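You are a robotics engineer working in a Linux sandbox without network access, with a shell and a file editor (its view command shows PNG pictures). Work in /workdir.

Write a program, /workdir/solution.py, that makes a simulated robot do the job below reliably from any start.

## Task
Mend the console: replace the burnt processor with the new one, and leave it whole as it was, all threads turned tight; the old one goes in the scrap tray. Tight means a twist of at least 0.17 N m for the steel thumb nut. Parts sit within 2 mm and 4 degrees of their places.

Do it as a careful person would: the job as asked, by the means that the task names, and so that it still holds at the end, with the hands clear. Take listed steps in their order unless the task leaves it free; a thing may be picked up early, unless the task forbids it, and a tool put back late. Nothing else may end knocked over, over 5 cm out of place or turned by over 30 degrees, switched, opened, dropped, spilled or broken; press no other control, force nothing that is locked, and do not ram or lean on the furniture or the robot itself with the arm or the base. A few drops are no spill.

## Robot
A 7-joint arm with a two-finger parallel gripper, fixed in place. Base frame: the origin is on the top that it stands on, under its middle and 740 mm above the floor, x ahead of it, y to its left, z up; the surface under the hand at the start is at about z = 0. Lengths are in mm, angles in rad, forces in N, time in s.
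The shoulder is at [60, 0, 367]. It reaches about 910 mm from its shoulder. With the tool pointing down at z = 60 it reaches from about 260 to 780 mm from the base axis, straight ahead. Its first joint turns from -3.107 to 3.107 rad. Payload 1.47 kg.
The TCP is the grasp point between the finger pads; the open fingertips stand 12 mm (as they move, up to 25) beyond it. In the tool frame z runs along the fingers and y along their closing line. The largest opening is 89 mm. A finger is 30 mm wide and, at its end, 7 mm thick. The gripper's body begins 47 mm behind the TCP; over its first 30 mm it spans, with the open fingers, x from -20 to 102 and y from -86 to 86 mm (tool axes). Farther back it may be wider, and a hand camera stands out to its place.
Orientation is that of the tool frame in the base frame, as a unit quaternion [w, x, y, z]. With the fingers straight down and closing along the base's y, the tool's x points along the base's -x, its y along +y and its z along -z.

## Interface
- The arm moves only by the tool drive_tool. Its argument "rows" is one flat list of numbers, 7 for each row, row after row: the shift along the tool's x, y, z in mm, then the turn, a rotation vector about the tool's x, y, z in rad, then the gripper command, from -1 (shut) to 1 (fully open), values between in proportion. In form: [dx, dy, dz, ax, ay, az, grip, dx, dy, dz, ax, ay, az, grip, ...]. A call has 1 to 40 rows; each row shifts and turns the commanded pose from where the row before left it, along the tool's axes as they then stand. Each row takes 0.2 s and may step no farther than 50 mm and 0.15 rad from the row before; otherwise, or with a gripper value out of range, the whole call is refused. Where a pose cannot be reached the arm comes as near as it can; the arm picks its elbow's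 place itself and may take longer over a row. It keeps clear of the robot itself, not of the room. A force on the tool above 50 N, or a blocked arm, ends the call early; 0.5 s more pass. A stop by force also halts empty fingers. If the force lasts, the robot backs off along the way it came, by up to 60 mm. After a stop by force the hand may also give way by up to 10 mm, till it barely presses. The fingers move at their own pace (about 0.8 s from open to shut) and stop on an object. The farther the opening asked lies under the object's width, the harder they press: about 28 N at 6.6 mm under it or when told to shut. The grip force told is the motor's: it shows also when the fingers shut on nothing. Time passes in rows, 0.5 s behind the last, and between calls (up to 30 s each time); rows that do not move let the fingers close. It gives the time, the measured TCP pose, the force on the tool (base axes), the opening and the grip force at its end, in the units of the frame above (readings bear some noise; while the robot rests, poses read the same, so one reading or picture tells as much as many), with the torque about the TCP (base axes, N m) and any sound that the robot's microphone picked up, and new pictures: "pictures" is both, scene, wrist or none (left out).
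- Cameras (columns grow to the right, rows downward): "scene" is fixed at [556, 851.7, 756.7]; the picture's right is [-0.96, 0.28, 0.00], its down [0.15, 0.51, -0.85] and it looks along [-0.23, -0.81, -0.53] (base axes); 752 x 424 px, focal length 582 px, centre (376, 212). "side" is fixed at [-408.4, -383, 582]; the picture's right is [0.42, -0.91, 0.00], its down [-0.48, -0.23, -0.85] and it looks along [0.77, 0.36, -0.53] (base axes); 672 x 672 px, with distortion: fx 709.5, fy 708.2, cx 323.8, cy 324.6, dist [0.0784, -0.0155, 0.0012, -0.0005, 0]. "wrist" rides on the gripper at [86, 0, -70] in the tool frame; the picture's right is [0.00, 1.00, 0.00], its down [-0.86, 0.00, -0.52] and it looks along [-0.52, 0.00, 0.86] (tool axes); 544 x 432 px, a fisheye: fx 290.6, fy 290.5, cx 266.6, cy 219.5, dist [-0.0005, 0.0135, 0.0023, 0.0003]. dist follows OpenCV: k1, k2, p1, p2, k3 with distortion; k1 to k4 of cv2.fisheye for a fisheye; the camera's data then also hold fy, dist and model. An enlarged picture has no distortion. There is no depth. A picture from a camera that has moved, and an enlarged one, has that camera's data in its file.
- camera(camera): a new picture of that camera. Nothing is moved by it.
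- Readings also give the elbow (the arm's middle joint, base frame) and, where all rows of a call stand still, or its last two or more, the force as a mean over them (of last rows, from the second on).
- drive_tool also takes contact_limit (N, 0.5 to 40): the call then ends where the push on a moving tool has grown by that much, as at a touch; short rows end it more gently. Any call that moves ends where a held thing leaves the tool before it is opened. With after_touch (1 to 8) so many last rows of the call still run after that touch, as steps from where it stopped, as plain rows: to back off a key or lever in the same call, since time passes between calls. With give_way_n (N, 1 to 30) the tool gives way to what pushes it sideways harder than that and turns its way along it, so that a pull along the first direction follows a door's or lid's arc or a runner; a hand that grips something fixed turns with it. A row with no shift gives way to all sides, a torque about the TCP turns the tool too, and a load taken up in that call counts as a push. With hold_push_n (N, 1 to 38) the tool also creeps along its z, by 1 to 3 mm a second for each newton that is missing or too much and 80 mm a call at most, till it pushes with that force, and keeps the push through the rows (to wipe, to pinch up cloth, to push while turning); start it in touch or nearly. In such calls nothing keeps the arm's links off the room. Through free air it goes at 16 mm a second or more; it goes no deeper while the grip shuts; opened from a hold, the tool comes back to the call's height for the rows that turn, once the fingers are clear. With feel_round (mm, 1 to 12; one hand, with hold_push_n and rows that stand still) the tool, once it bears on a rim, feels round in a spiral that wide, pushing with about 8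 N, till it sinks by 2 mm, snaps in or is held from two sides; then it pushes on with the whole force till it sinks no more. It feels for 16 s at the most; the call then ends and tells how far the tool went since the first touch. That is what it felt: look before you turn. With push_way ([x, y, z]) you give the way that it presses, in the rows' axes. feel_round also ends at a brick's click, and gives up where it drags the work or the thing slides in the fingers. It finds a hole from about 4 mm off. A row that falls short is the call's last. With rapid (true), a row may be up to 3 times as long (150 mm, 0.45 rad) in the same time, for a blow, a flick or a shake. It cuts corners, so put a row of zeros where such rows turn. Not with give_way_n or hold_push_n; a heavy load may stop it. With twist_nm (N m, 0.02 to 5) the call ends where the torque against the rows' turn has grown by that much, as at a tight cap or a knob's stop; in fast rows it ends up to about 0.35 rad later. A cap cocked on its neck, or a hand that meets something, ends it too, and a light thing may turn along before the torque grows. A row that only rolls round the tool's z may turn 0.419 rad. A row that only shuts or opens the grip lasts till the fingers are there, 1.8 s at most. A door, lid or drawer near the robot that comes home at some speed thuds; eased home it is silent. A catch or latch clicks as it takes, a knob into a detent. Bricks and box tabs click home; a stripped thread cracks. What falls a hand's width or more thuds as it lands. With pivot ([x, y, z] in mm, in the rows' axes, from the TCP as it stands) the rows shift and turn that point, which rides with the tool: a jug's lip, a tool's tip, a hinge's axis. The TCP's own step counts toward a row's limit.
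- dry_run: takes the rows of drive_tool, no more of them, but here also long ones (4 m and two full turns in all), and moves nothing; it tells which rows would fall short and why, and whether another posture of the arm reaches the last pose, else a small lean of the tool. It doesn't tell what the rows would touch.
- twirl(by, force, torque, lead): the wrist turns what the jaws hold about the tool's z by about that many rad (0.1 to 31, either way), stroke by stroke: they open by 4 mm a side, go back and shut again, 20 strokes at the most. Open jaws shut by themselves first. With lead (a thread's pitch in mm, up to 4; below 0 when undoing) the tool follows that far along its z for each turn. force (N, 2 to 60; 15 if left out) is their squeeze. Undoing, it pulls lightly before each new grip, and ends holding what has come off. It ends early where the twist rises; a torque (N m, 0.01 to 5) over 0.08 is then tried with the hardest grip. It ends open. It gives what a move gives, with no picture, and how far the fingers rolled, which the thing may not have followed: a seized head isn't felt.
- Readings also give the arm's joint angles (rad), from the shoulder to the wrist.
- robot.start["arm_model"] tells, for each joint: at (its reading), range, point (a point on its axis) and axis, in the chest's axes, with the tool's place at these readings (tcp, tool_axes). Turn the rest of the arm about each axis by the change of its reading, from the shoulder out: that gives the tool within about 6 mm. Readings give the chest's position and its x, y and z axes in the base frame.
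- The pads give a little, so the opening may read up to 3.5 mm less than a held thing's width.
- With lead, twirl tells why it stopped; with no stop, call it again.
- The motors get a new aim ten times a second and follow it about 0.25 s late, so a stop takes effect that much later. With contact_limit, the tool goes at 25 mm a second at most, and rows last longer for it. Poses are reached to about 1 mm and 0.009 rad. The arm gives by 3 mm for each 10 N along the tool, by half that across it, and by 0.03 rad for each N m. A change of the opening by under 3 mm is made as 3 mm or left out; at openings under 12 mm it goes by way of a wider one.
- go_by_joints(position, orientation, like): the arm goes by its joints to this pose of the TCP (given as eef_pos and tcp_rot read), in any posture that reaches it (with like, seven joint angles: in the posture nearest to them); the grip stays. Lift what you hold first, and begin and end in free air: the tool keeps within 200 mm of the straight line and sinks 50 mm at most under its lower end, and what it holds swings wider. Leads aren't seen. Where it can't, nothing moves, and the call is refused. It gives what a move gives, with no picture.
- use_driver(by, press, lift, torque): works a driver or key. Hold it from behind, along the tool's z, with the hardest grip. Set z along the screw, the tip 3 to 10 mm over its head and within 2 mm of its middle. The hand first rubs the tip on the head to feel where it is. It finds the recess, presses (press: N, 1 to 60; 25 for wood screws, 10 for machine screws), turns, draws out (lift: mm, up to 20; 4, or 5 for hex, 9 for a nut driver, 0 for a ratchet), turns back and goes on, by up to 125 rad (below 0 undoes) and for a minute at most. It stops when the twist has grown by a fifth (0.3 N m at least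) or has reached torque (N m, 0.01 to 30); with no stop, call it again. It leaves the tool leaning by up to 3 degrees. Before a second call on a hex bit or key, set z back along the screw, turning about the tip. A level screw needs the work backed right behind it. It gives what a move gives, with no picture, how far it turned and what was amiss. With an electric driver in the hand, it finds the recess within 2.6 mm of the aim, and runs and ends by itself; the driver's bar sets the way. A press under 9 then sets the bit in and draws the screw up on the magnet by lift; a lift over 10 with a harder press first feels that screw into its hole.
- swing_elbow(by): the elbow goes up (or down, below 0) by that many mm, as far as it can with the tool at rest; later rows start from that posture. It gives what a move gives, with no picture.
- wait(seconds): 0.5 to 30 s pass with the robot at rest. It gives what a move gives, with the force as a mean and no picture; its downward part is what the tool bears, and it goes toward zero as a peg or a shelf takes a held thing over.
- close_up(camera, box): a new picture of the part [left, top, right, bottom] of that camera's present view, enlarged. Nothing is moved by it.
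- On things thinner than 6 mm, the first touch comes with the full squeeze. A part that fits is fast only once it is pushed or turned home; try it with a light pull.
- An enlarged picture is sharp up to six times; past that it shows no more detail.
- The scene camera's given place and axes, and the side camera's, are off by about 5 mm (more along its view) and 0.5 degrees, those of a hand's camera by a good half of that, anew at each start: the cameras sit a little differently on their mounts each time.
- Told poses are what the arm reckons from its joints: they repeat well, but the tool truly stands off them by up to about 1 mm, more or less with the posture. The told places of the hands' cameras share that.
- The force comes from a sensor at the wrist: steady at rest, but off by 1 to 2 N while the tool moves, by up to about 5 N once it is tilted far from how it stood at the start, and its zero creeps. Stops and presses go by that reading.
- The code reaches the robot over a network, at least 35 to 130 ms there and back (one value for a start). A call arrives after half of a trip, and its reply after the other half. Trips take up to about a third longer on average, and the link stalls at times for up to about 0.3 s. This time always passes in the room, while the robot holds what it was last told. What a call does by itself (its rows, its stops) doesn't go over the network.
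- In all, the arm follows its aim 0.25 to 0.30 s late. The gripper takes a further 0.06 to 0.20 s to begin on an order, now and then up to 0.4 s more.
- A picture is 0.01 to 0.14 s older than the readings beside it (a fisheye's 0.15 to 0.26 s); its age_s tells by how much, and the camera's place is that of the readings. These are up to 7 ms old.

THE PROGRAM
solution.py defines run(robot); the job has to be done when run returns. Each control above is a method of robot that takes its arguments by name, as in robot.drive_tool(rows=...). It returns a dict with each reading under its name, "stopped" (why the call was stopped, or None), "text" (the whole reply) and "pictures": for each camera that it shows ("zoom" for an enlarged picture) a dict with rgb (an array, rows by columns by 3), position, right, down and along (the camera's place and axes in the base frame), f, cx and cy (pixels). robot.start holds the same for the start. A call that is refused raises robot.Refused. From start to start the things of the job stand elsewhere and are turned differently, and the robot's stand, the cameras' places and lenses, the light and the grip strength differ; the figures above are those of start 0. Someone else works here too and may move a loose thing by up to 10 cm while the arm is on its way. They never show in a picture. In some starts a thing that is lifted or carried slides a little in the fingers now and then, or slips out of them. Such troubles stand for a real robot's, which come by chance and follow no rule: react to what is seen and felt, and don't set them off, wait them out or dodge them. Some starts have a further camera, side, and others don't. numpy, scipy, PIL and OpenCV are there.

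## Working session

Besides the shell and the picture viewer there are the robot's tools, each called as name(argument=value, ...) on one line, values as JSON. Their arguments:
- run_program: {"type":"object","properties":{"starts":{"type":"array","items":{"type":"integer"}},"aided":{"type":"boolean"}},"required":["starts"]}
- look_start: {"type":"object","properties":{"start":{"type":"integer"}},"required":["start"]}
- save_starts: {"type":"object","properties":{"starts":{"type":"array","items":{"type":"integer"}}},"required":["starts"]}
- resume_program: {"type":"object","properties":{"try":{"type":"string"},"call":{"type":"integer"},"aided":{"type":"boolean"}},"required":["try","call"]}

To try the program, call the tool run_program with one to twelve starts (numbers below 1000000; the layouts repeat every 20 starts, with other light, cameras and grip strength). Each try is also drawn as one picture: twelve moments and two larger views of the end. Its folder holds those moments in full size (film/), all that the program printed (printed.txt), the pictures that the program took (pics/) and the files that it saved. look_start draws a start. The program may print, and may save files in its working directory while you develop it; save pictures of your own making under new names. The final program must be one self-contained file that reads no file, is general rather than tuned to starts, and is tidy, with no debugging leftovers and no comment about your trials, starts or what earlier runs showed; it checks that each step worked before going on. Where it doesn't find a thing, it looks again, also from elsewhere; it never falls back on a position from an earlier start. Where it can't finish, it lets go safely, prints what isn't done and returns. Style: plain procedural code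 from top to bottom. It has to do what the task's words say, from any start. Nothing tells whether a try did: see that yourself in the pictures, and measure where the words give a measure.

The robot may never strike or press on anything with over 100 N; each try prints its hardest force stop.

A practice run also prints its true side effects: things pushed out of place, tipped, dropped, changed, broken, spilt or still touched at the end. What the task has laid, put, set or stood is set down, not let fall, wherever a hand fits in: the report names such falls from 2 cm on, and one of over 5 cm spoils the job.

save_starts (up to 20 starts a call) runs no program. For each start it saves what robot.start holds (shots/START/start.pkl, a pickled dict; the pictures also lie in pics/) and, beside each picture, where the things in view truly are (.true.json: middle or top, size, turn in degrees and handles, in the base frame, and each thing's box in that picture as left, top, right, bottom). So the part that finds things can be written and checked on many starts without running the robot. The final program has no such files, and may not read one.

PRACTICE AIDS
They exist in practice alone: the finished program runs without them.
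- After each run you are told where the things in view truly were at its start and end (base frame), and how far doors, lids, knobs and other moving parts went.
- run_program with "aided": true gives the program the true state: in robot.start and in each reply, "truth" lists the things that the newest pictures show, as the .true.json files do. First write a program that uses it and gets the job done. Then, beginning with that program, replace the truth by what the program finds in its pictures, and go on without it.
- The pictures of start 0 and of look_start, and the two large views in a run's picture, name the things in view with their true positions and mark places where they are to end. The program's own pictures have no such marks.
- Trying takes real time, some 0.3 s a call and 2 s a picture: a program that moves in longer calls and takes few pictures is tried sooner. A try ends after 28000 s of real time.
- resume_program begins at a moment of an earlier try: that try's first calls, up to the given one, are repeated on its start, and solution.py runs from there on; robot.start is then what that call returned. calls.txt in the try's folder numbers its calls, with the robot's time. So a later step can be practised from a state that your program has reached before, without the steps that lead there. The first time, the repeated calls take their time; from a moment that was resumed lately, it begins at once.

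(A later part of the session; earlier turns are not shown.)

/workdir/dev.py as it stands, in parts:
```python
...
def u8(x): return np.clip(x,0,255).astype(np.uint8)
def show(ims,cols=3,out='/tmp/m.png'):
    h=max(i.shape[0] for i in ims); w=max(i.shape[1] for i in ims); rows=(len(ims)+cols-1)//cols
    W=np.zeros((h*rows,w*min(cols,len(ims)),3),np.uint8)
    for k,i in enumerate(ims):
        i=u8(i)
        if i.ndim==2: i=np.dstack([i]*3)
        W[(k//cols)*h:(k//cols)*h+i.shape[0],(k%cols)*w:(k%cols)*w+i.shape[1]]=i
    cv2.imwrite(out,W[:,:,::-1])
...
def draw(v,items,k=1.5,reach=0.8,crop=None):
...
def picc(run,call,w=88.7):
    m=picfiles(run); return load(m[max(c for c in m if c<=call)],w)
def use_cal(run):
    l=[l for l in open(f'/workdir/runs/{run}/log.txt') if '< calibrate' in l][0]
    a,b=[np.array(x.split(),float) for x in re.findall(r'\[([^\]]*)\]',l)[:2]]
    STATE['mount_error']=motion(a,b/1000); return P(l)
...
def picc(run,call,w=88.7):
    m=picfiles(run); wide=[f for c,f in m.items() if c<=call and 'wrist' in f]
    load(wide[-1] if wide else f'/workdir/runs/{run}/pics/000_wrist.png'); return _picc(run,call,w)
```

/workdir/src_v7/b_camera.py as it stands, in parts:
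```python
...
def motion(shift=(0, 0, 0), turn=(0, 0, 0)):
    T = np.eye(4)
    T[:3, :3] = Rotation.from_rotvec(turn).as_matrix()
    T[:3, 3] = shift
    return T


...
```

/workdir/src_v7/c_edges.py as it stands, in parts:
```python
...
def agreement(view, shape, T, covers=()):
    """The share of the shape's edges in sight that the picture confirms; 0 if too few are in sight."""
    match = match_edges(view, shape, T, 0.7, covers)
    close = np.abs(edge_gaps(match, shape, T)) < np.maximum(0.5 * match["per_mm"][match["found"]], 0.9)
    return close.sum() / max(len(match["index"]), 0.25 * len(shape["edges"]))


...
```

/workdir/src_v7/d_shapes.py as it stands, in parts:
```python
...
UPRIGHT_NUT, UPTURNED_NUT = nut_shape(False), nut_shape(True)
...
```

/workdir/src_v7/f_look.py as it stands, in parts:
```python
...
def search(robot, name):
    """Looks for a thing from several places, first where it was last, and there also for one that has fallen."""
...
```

```bash
cd /workdir && sed -n 1,185p src/c_edges.py; grep -h "measure_held \[2 2" runs/036_start182/log.txt | cut -c1-120; ls runs/036_start182/pics | grep png | head -16
```

```text
# ---------------------------------------------------------------- matching shapes to pictures

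def line(start, end, z, contrast=0, wall=0, gap=2.5):
    """Points along a level edge, the inside to its left: x, y, z, outward normal, contrast and wall rule.

    contrast is 1 where the inside is the brighter side, -1 where it is the darker one, else 0.
    wall is 1 for an edge that counts only while its wall faces the camera, -1 only while it doesn't, else 0.
    """
    start, way = np.array(start, float), np.subtract(end, start)
    length = np.hypot(*way)
    count = max(1, int(length / gap))
    xy = start + np.outer((np.arange(count) + 1) / (count + 1), way)
    return np.hstack([xy, np.tile([z, way[1] / length, -way[0] / length, contrast, wall], (count, 1))])


def outline(corners, z, contrast=0, wall=0, gap=2.5):
    return np.vstack([line(a, b, z, contrast, wall, gap) for a, b in zip(corners, [*corners[1:], corners[0]])])


def silhouette(corners, bottom, top, contrast=0, gap=2.5):
    return np.vstack([outline(corners, top, contrast, -1, gap), outline(corners, bottom, contrast, 1, gap)])


def rectangle(x, y, half_x, half_y):
    return [(x + half_x, y - half_y), (x + half_x, y + half_y), (x - half_x, y + half_y), (x - half_x, y - half_y)]


def ring(x, y, radius, z, contrast=0, wall=0, count=16, first=0.5):
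    angle = (np.arange(count) + first) * 2 * np.pi / count
    c, s, one = np.cos(angle), np.sin(angle), np.ones(count)
    return np.column_stack([x + radius * c, y + radius * s, z * one, c, s, contrast * one, wall * one])


def edges_in_sight(view, shape, T, covers=()):
    """The indices of the shape's edge points that the view shows when the shape stands at T."""
    edges = shape["edges"]
    eye = apply(np.linalg.inv(T), camera_pose(view)[:3, 3])
    facing = np.sum((eye[:2] - edges[:, :2]) * edges[:, 3:5], 1)
    points = apply(T, edges[:, :3])
    seen = (edges[:, 6] * facing >= 0) & inside(view, project(view, points))
    return np.flatnonzero(seen & ~behind(view, points, [(shape["boxes"], T), *view["hand"], *covers]))


def gradients(rgb, blur):
    soft = cv2.GaussianBlur(rgb, (0, 0), blur)
    return cv2.Sobel(soft, -1, 1, 0) / 8, cv2.Sobel(soft, -1, 0, 1) / 8


def match_edges(view, shape, T, reach, covers=()):
    """Looks across each edge point in sight, up to reach mm, for the picture's edge."""
    if "slopes" not in view:
        view["slopes"] = gradients(view["rgb"], 0.8)
    index = edges_in_sight(view, shape, T, covers)
    edges = shape["edges"][index]
    normal = np.column_stack([edges[:, 3:5], np.zeros(len(edges))])
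    at = project(view, apply(T, edges[:, :3]))
    along = project(view, apply(T, edges[:, :3] + 0.1 * np.cross([0, 0, 1], normal))) - at
    along /= np.linalg.norm(along, axis=1, keepdims=True) + 1e-12
    across = along[:, ::-1] * [1, -1]
    outward = np.sum((project(view, apply(T, edges[:, :3] + 0.1 * normal)) - at) * across, 1) / 0.1
    across *= np.sign(outward)[:, None]
    match = dict(view=view, index=index, across=across, pixel=at, found=np.zeros(len(index), bool),
                 per_mm=np.abs(outward) + 1e-6)
    if len(index) == 0:
        return match
    span = np.maximum(reach * match["per_mm"], 1.5)[:, None]
    steps = np.arange(-np.ceil(span.max()) - 1, np.ceil(span.max()) + 1.1, 0.5)
    pixels = at[:, None] + steps[None, :, None] * across[:, None]
    gx, gy = (sum(sample(g, pixels + k * along[:, None]) for k in (-1, 0, 1)) / 3 for g in view["slopes"])
    rise = gx * across[:, None, :1] + gy * across[:, None, 1:]
    slant = gx * along[:, None, :1] + gy * along[:, None, 1:]
    strength = np.linalg.norm(rise, axis=2)
    left, middle, right = strength[:, :-2], strength[:, 1:-1], strength[:, 2:]
    fits = (strength > 1.7 * np.linalg.norm(slant, axis=2)) & (rise.sum(2) * edges[:, 5:6] <= 0)
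    peak = (middle >= left) & (middle > right) & (middle > WEAKEST_EDGE) & fits[:, 1:-1] & (np.abs(steps[1:-1]) <= span)
    merit = peak * middle / (middle + 12) * np.exp(-(steps[1:-1] / span) ** 2)
    row, best = np.arange(len(index)), merit.argmax(1)
    a, b, c = left[row, best], middle[row, best], right[row, best]
    offset = steps[best + 1] + 0.25 * (c - a) / np.maximum(2 * b - a - c, 1e-6)
    match["found"] = merit[row, best] > 0
    match["pixel"] = at + (offset * match["found"])[:, None] * across
    return match


def edge_gaps(match, shape, T):
    """How many pixels each found edge lies off the shape at T."""
    found = match["found"]
    at = project(match["view"], apply(T, shape["edges"][match["index"][found], :3]))
    return np.sum((at - match["pixel"][found]) * match["across"][found], 1)


def robust_fit(gaps, x, spread, tolerance):
    """Gauss-Newton on gaps(x), with outliers weighed down and x held near 0 by its spread."""
    x, spread = np.array(x, float), np.array(spread, float)
    for _ in range(4):
        r = gaps(x)
        if len(r) == 0:
            break
        slopes = np.stack([(gaps(x + step) - r) / 1e-3 for step in 1e-3 * np.diag(spread)], 1)
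        scale = max(tolerance, np.median(np.abs(r)))
        weight = 1 / (1 + (r / (2 * scale)) ** 2) ** 2 / (3 * scale) ** 2
        x -= spread * np.linalg.solve(slopes.T @ (slopes * weight[:, None]) + np.eye(len(x)),
                                      slopes.T @ (weight * r) + x / spread)
    return x


def agreement(view, shape, T, covers=()):
    """The share of the shape's edges in sight that the picture confirms; 0 if too few are in sight."""
    match = match_edges(view, shape, T, 0.7, covers)
    close = np.abs(edge_gaps(match, shape, T)) < np.maximum(0.5 * match["per_mm"][match["found"]], 0.9)
    return close.sum() / max(len(match["index"]), 0.25 * len(shape["edges"]))


def fit_pose(view, shape, guess, spread, covers=(), reaches=(4, 2.5, 1.5, 0.8)):
    """The shape's pose near the guess, free by the spread along and about its own axes, and its agreement.

    Blur and bevels make a thing look a little larger or smaller, so its size is left slightly free as well.
    """
    def sized(x):
        return guess @ motion(x[:3], x[3:6]) @ np.diag([1 + x[6], 1 + x[6], 1, 1])

    x = np.zeros(7)
    for reach in reaches:
        match = match_edges(view, shape, sized(x), reach, covers)
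        x = robust_fit(lambda x: edge_gaps(match, shape, sized(x)), x, (*spread, 0.15 / shape["radius"]), 0.3)
    return guess @ motion(x[:3], x[3:6]), agreement(view, shape, sized(x), covers)


def edge_field(view, frame, half, step, z):
    """The picture's edges as seen from above on the level z: two planes for their line, two for their brighter side."""
    rgb, seen = top_view(view, frame, half, step / 2, z)
    gx, gy = (g[::2, ::2] * 2 / step for g in gradients(rgb, 1.3))
    energy = np.sum(gx * gx + gy * gy, 2) + 25
    planes = [np.sum(gx * gx - gy * gy, 2) / energy, np.sum(2 * gx * gy, 2) / energy,
              gx.sum(2) / np.sqrt(3 * energy), gy.sum(2) / np.sqrt(3 * energy)]
    return [(plane * seen[::2, ::2]).astype(np.float32) for plane in planes]


def shifted_sum(planes, offsets, weights, margin):
    """For each cell inside the margin, the weighted sum of the planes at these offsets from it."""
    size = len(planes[0]) - 2 * margin
    total = np.zeros((size, size), np.float32)
    for (col, row), shares in zip(np.round(offsets).astype(int) + margin, weights):
        for plane, share in zip(planes, shares):
            if share:
                cv2.scaleAdd(plane[row:row + size, col:col + size], float(share), total, total)
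    return total


def scan(view, shape, frame, reach, yaws, count=4):
    """The likeliest poses of the shape in the frame's plane, within reach and turned from it by one of the yaws."""
    step = 1.0 if reach <= 60 else 2.0 if reach <= 350 else 4.0
    edges = shape["edges"][shape["edges"][:, 6] <= 0]
    edges = edges[np.random.default_rng(0).permutation(len(edges))[:110]]
    level = np.round(edges[:, 2] / 3)
    groups = [edges[level == k] for k in np.unique(level) if np.mean(level == k) > 0.08]
    margin = int(shape["radius"] / step + 2)
    reach = step * np.ceil(reach / step)
    half = (reach + margin * step,) * 2
    fields = [edge_field(view, frame, half, step, group[:, 2].mean()) for group in groups]
    hues, leeway = [], np.ones((2 * int(0.08 * shape["radius"] / step) + 1,) * 2, np.uint8)
    for colour, spots in shape["colours"]:
        rgb, seen = top_view(view, frame, half, step, spots[:, 2].mean())
        hues.append(cv2.dilate((has_colour(rgb, colour) & seen).astype(np.float32), leeway))
    scores = []
    for yaw in yaws:
        turn, score = pose([0, 0, 0], yaw)[:2, :2].T, 0
        for group, field in zip(groups, fields):
            (nx, ny), contrast = (group[:, 3:5] @ turn).T, group[:, 5]
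            weights = np.column_stack([nx * nx - ny * ny, 2 * nx * ny, -contrast * nx, -contrast * ny])
            weights /= (1 + 0.5 * np.abs(contrast[:, None])) * sum(map(len, groups))
            score += shifted_sum(field, group[:, :2] @ turn / step, weights, margin)
        for (_, spots), hue in zip(shape["colours"], hues):
            share = shifted_sum([hue], spots[:, :2] @ turn / step, np.full((len(spots), 1), 1 / len(spots)), margin)
            score *= 0.2 + 0.8 * share
        scores.append(score)
    best, turned = np.max(scores, 0), np.argmax(scores, 0)
    poses = []
    for _ in range(count):
        _, top, _, (col, row) = cv2.minMaxLoc(best)
        if top < 0.05:
            break
        poses.append(frame @ pose([col * step - reach, row * step - reach, 0], yaws[turned[row, col]]))
        cv2.circle(best, (col, row), 4, 0, -1)
    return poses
 152  304.2 ...< measure_held [2 2 0.20] = True [2.000e-02 3.800e-01 2.541e+01] [-0.  1. -3.] w24.1 q[0.95]
 273  468.4 ...< measure_held [2 2 0.20] = True [-0.05  0.28 26.09] [-4. -6. -1.] w24.1 q[0.91]
 302  509.9 ...< measure_held [2 2 0.20] = True [-0.25 -0.36 25.51] [10.  3. -2.] w50.2 q[0.98]
 335  556.4 ...< measure_held [2 2 0.20] = True [-0.29  0.15 24.03] [-1.  1.  1.] w52.1 q[0.95]
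 369  609.9 ...< measure_held [2 2 0.20] = True [-0.64 -0.26 21.64] [13.  5. -1.] w43.9 q[0.95]
 403  661.5 ...< measure_held [2 2 0.20] = True [-0.57 -0.1  20.71] [ 4. -5. -2.] w43.9 q[0.98]
 475  740.6 ...< measure_held [2 2 0.20] = True [ 0.7   0.08 21.13] [6. 5. 1.] w52.1 q[0.4, 0.94, 0.36, 0.33]
 546  833.3 ...< measure_held [2 2 0.20] = True [-1.15 -0.17 24.9 ] [  0. -10.   0.] w50.2 q[0.97]
 611  908.8 ...< measure_held [2 2 0.20] = True [-0.37 -0.28 26.57] [3. 0. 8.] w24.1 q[0.88]
 782 1140.2 ...< measure_held [2 2 0.20] = True [-1.79  0.18 25.73] [   2.   -5. -515.] w24.1 q[0.83]
000_scene.png
000_side.png
000_wrist.png
007_zoom.png
011_zoom.png
015_zoom.png
019_zoom.png
023_zoom.png
029_zoom.png
033_zoom.png
037_zoom.png
041_zoom.png
044_zoom.png
048_wrist.png
050_zoom.png
053_wrist.png
```

```bash
cd /workdir && cat > t5.py <<'EOF'
exec(open('/workdir/dev.py').read())
run='036_start182'; C=use_cal(run); ims=[]
for call,ih in ((152,(0.02,.38,25.41)),(611,(-.37,-.28,26.57)),(782,(-1.79,.18,25.73)),(794,(-1.69,-.07,25.62)),(878,(-1.66,-.13,25.45)),(926,(-1.65,.15,25.5))):
    v=picc(run,call,24.1)
    T=v['tool']@motion(ih,[np.pi,0,0])
    print(call,v['rgb'].shape,agreement(v,UPRIGHT_NUT,T))
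    k=430/v['rgb'].shape[0]
    ims+=[cv2.resize(u8(v['rgb']),(430,430)),draw(v,[(UPRIGHT_NUT,T)],k)]
show(ims,4)
EOF
python3 t5.py
```

```text
152 (544, 544, 3) 0.8625
611 (544, 544, 3) 0.4805194805194805
782 (544, 544, 3) 0.6493506493506493
794 (544, 544, 3) 0.75
878 (544, 544, 3) 0.6753246753246753
926 (544, 544, 3) 0.6103896103896104
```

View /tmp/m.png

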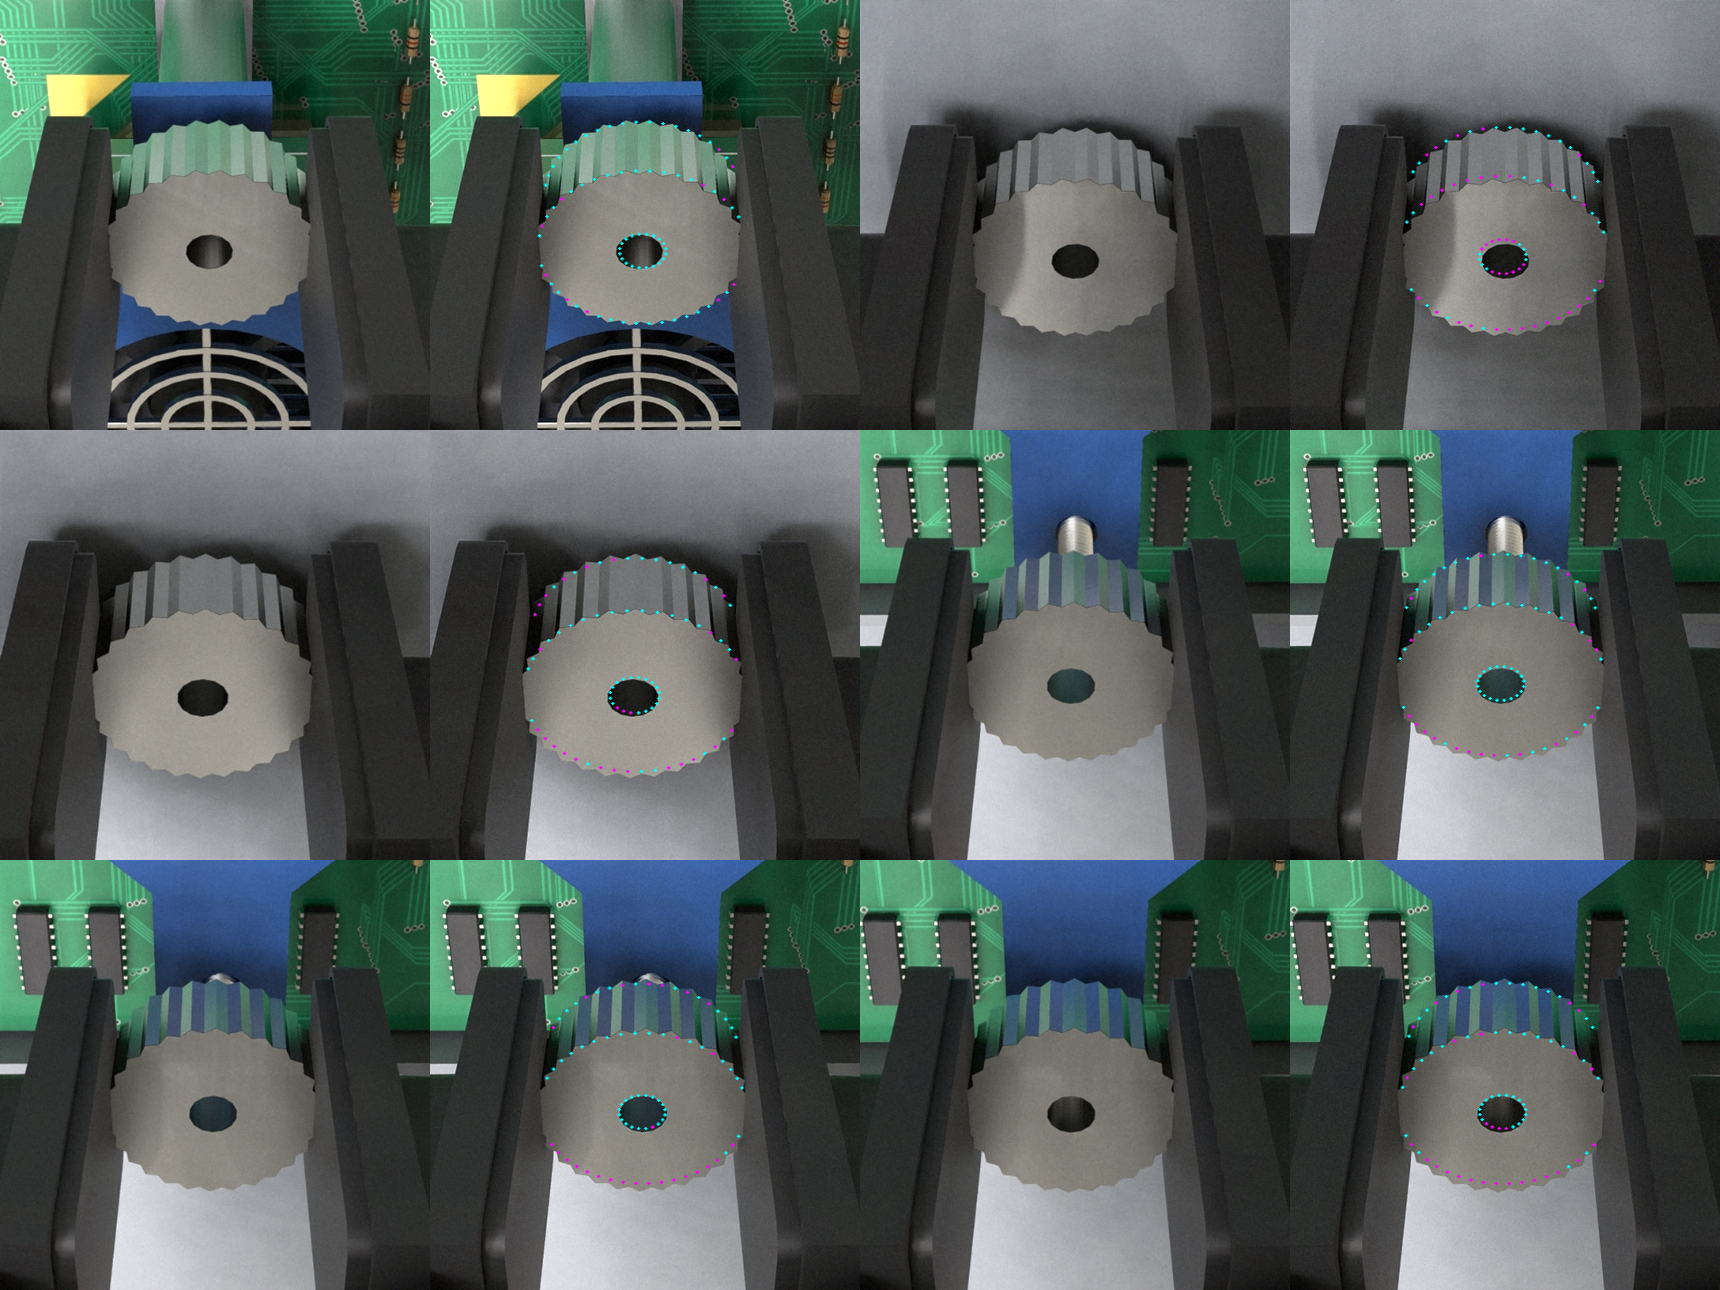

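```bash
cd /workdir && cat > inh.py <<'EOF'
import sys,re,glob,numpy as np
num=r'([-\d.]+)'
rows={'nut':[],'processor':[]}
for f in sorted(glob.glob('/workdir/runs/*/log.txt')):
    r=f.split('/')[-2]
    if r[:3] not in ('019','020','023','024','027','035','036'): continue
    cur=None
    for l in open(f):
        m=re.search(r'sight console .* = P\('+num+','+num+','+num+' y'+num,l)
        if m: C=list(map(float,m.groups()))
        m=re.search(r'reach_for .* = P\('+num+','+num+','+num+r'.*H\('+num+','+num+','+num+' h'+num,l)
        if m: G=list(map(float,m.groups()))
        if '< measure_held' in l and 'True' in l:
            ih=np.array(re.findall(r'\[([^\]]*)\]',l.split(' = ')[1])[0].split(),float)
            if '[2 2' in l: first=ih; g=G
        m=re.search(r'> put_on_seat (.*)',l)
        if m: cur=m[1].strip(); n=0; last=None
        if cur and '< line_up' in l: n+=1; aim=ih
        m=re.search(r'< lower [\d.]+ \d+ = \w+ H\('+num+','+num+','+num+' h'+num+' l'+num+r'.*\[([-\d.]+) ([-\d.]+) ([-\d.]+)\]$',l.strip())
        if m and cur: last=list(map(float,m.groups())); Cl=C
        if '< put_on_seat' in l:
            if last and cur.split()[1] in rows:
                s={'first nut':56,'second nut':-56}.get(cur,0); a=np.radians(Cl[3]); h=np.radians(last[3])
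                d=np.array([Cl[0]+s*np.cos(a)-last[0],Cl[1]+s*np.sin(a)-last[1]])
                tx=d@[np.cos(h),np.sin(h)]-np.radians(last[4])*ih[2]
                gh=np.radians(g[6]); px=np.array([g[0]-g[3],g[1]-g[4]])@[np.cos(gh),np.sin(gh)]
                rows[cur.split()[1]].append((r,n,px,first[0],aim[0],tx,first[2],last[2],np.hypot(g[0]-60,g[1])))
            cur=None
for k,R in rows.items():
    A=np.array([x[1:] for x in R]); A=A[np.abs(A[:,1])<2.5]
    print(k,len(A),'std prior,first,aim,true',A[:,1:5].std(0).round(2),'mean',A[:,1:5].mean(0).round(2))
    X=np.c_[A[:,1],A[:,2],np.ones(len(A))]; c=np.linalg.lstsq(X,A[:,4],rcond=None)[0]; print(' true ~ prior,first,1',c.round(2),'res',(A[:,4]-X@c).std().round(2),' true-first',(A[:,4]-A[:,2]).std().round(2),' true-prior',(A[:,4]-A[:,1]).std().round(2))
    for x in R:
        if x[1]>1: print('  ',x[0],x[1],np.round(x[2:],1))
EOF
python3 inh.py
```

```text
Traceback (most recent call last):
  File "/workdir/inh.py", line 22, in <module>
    if last and cur.split()[1] in rows:
                ~~~~~~~~~~~^^^
IndexError: list index out of range
```

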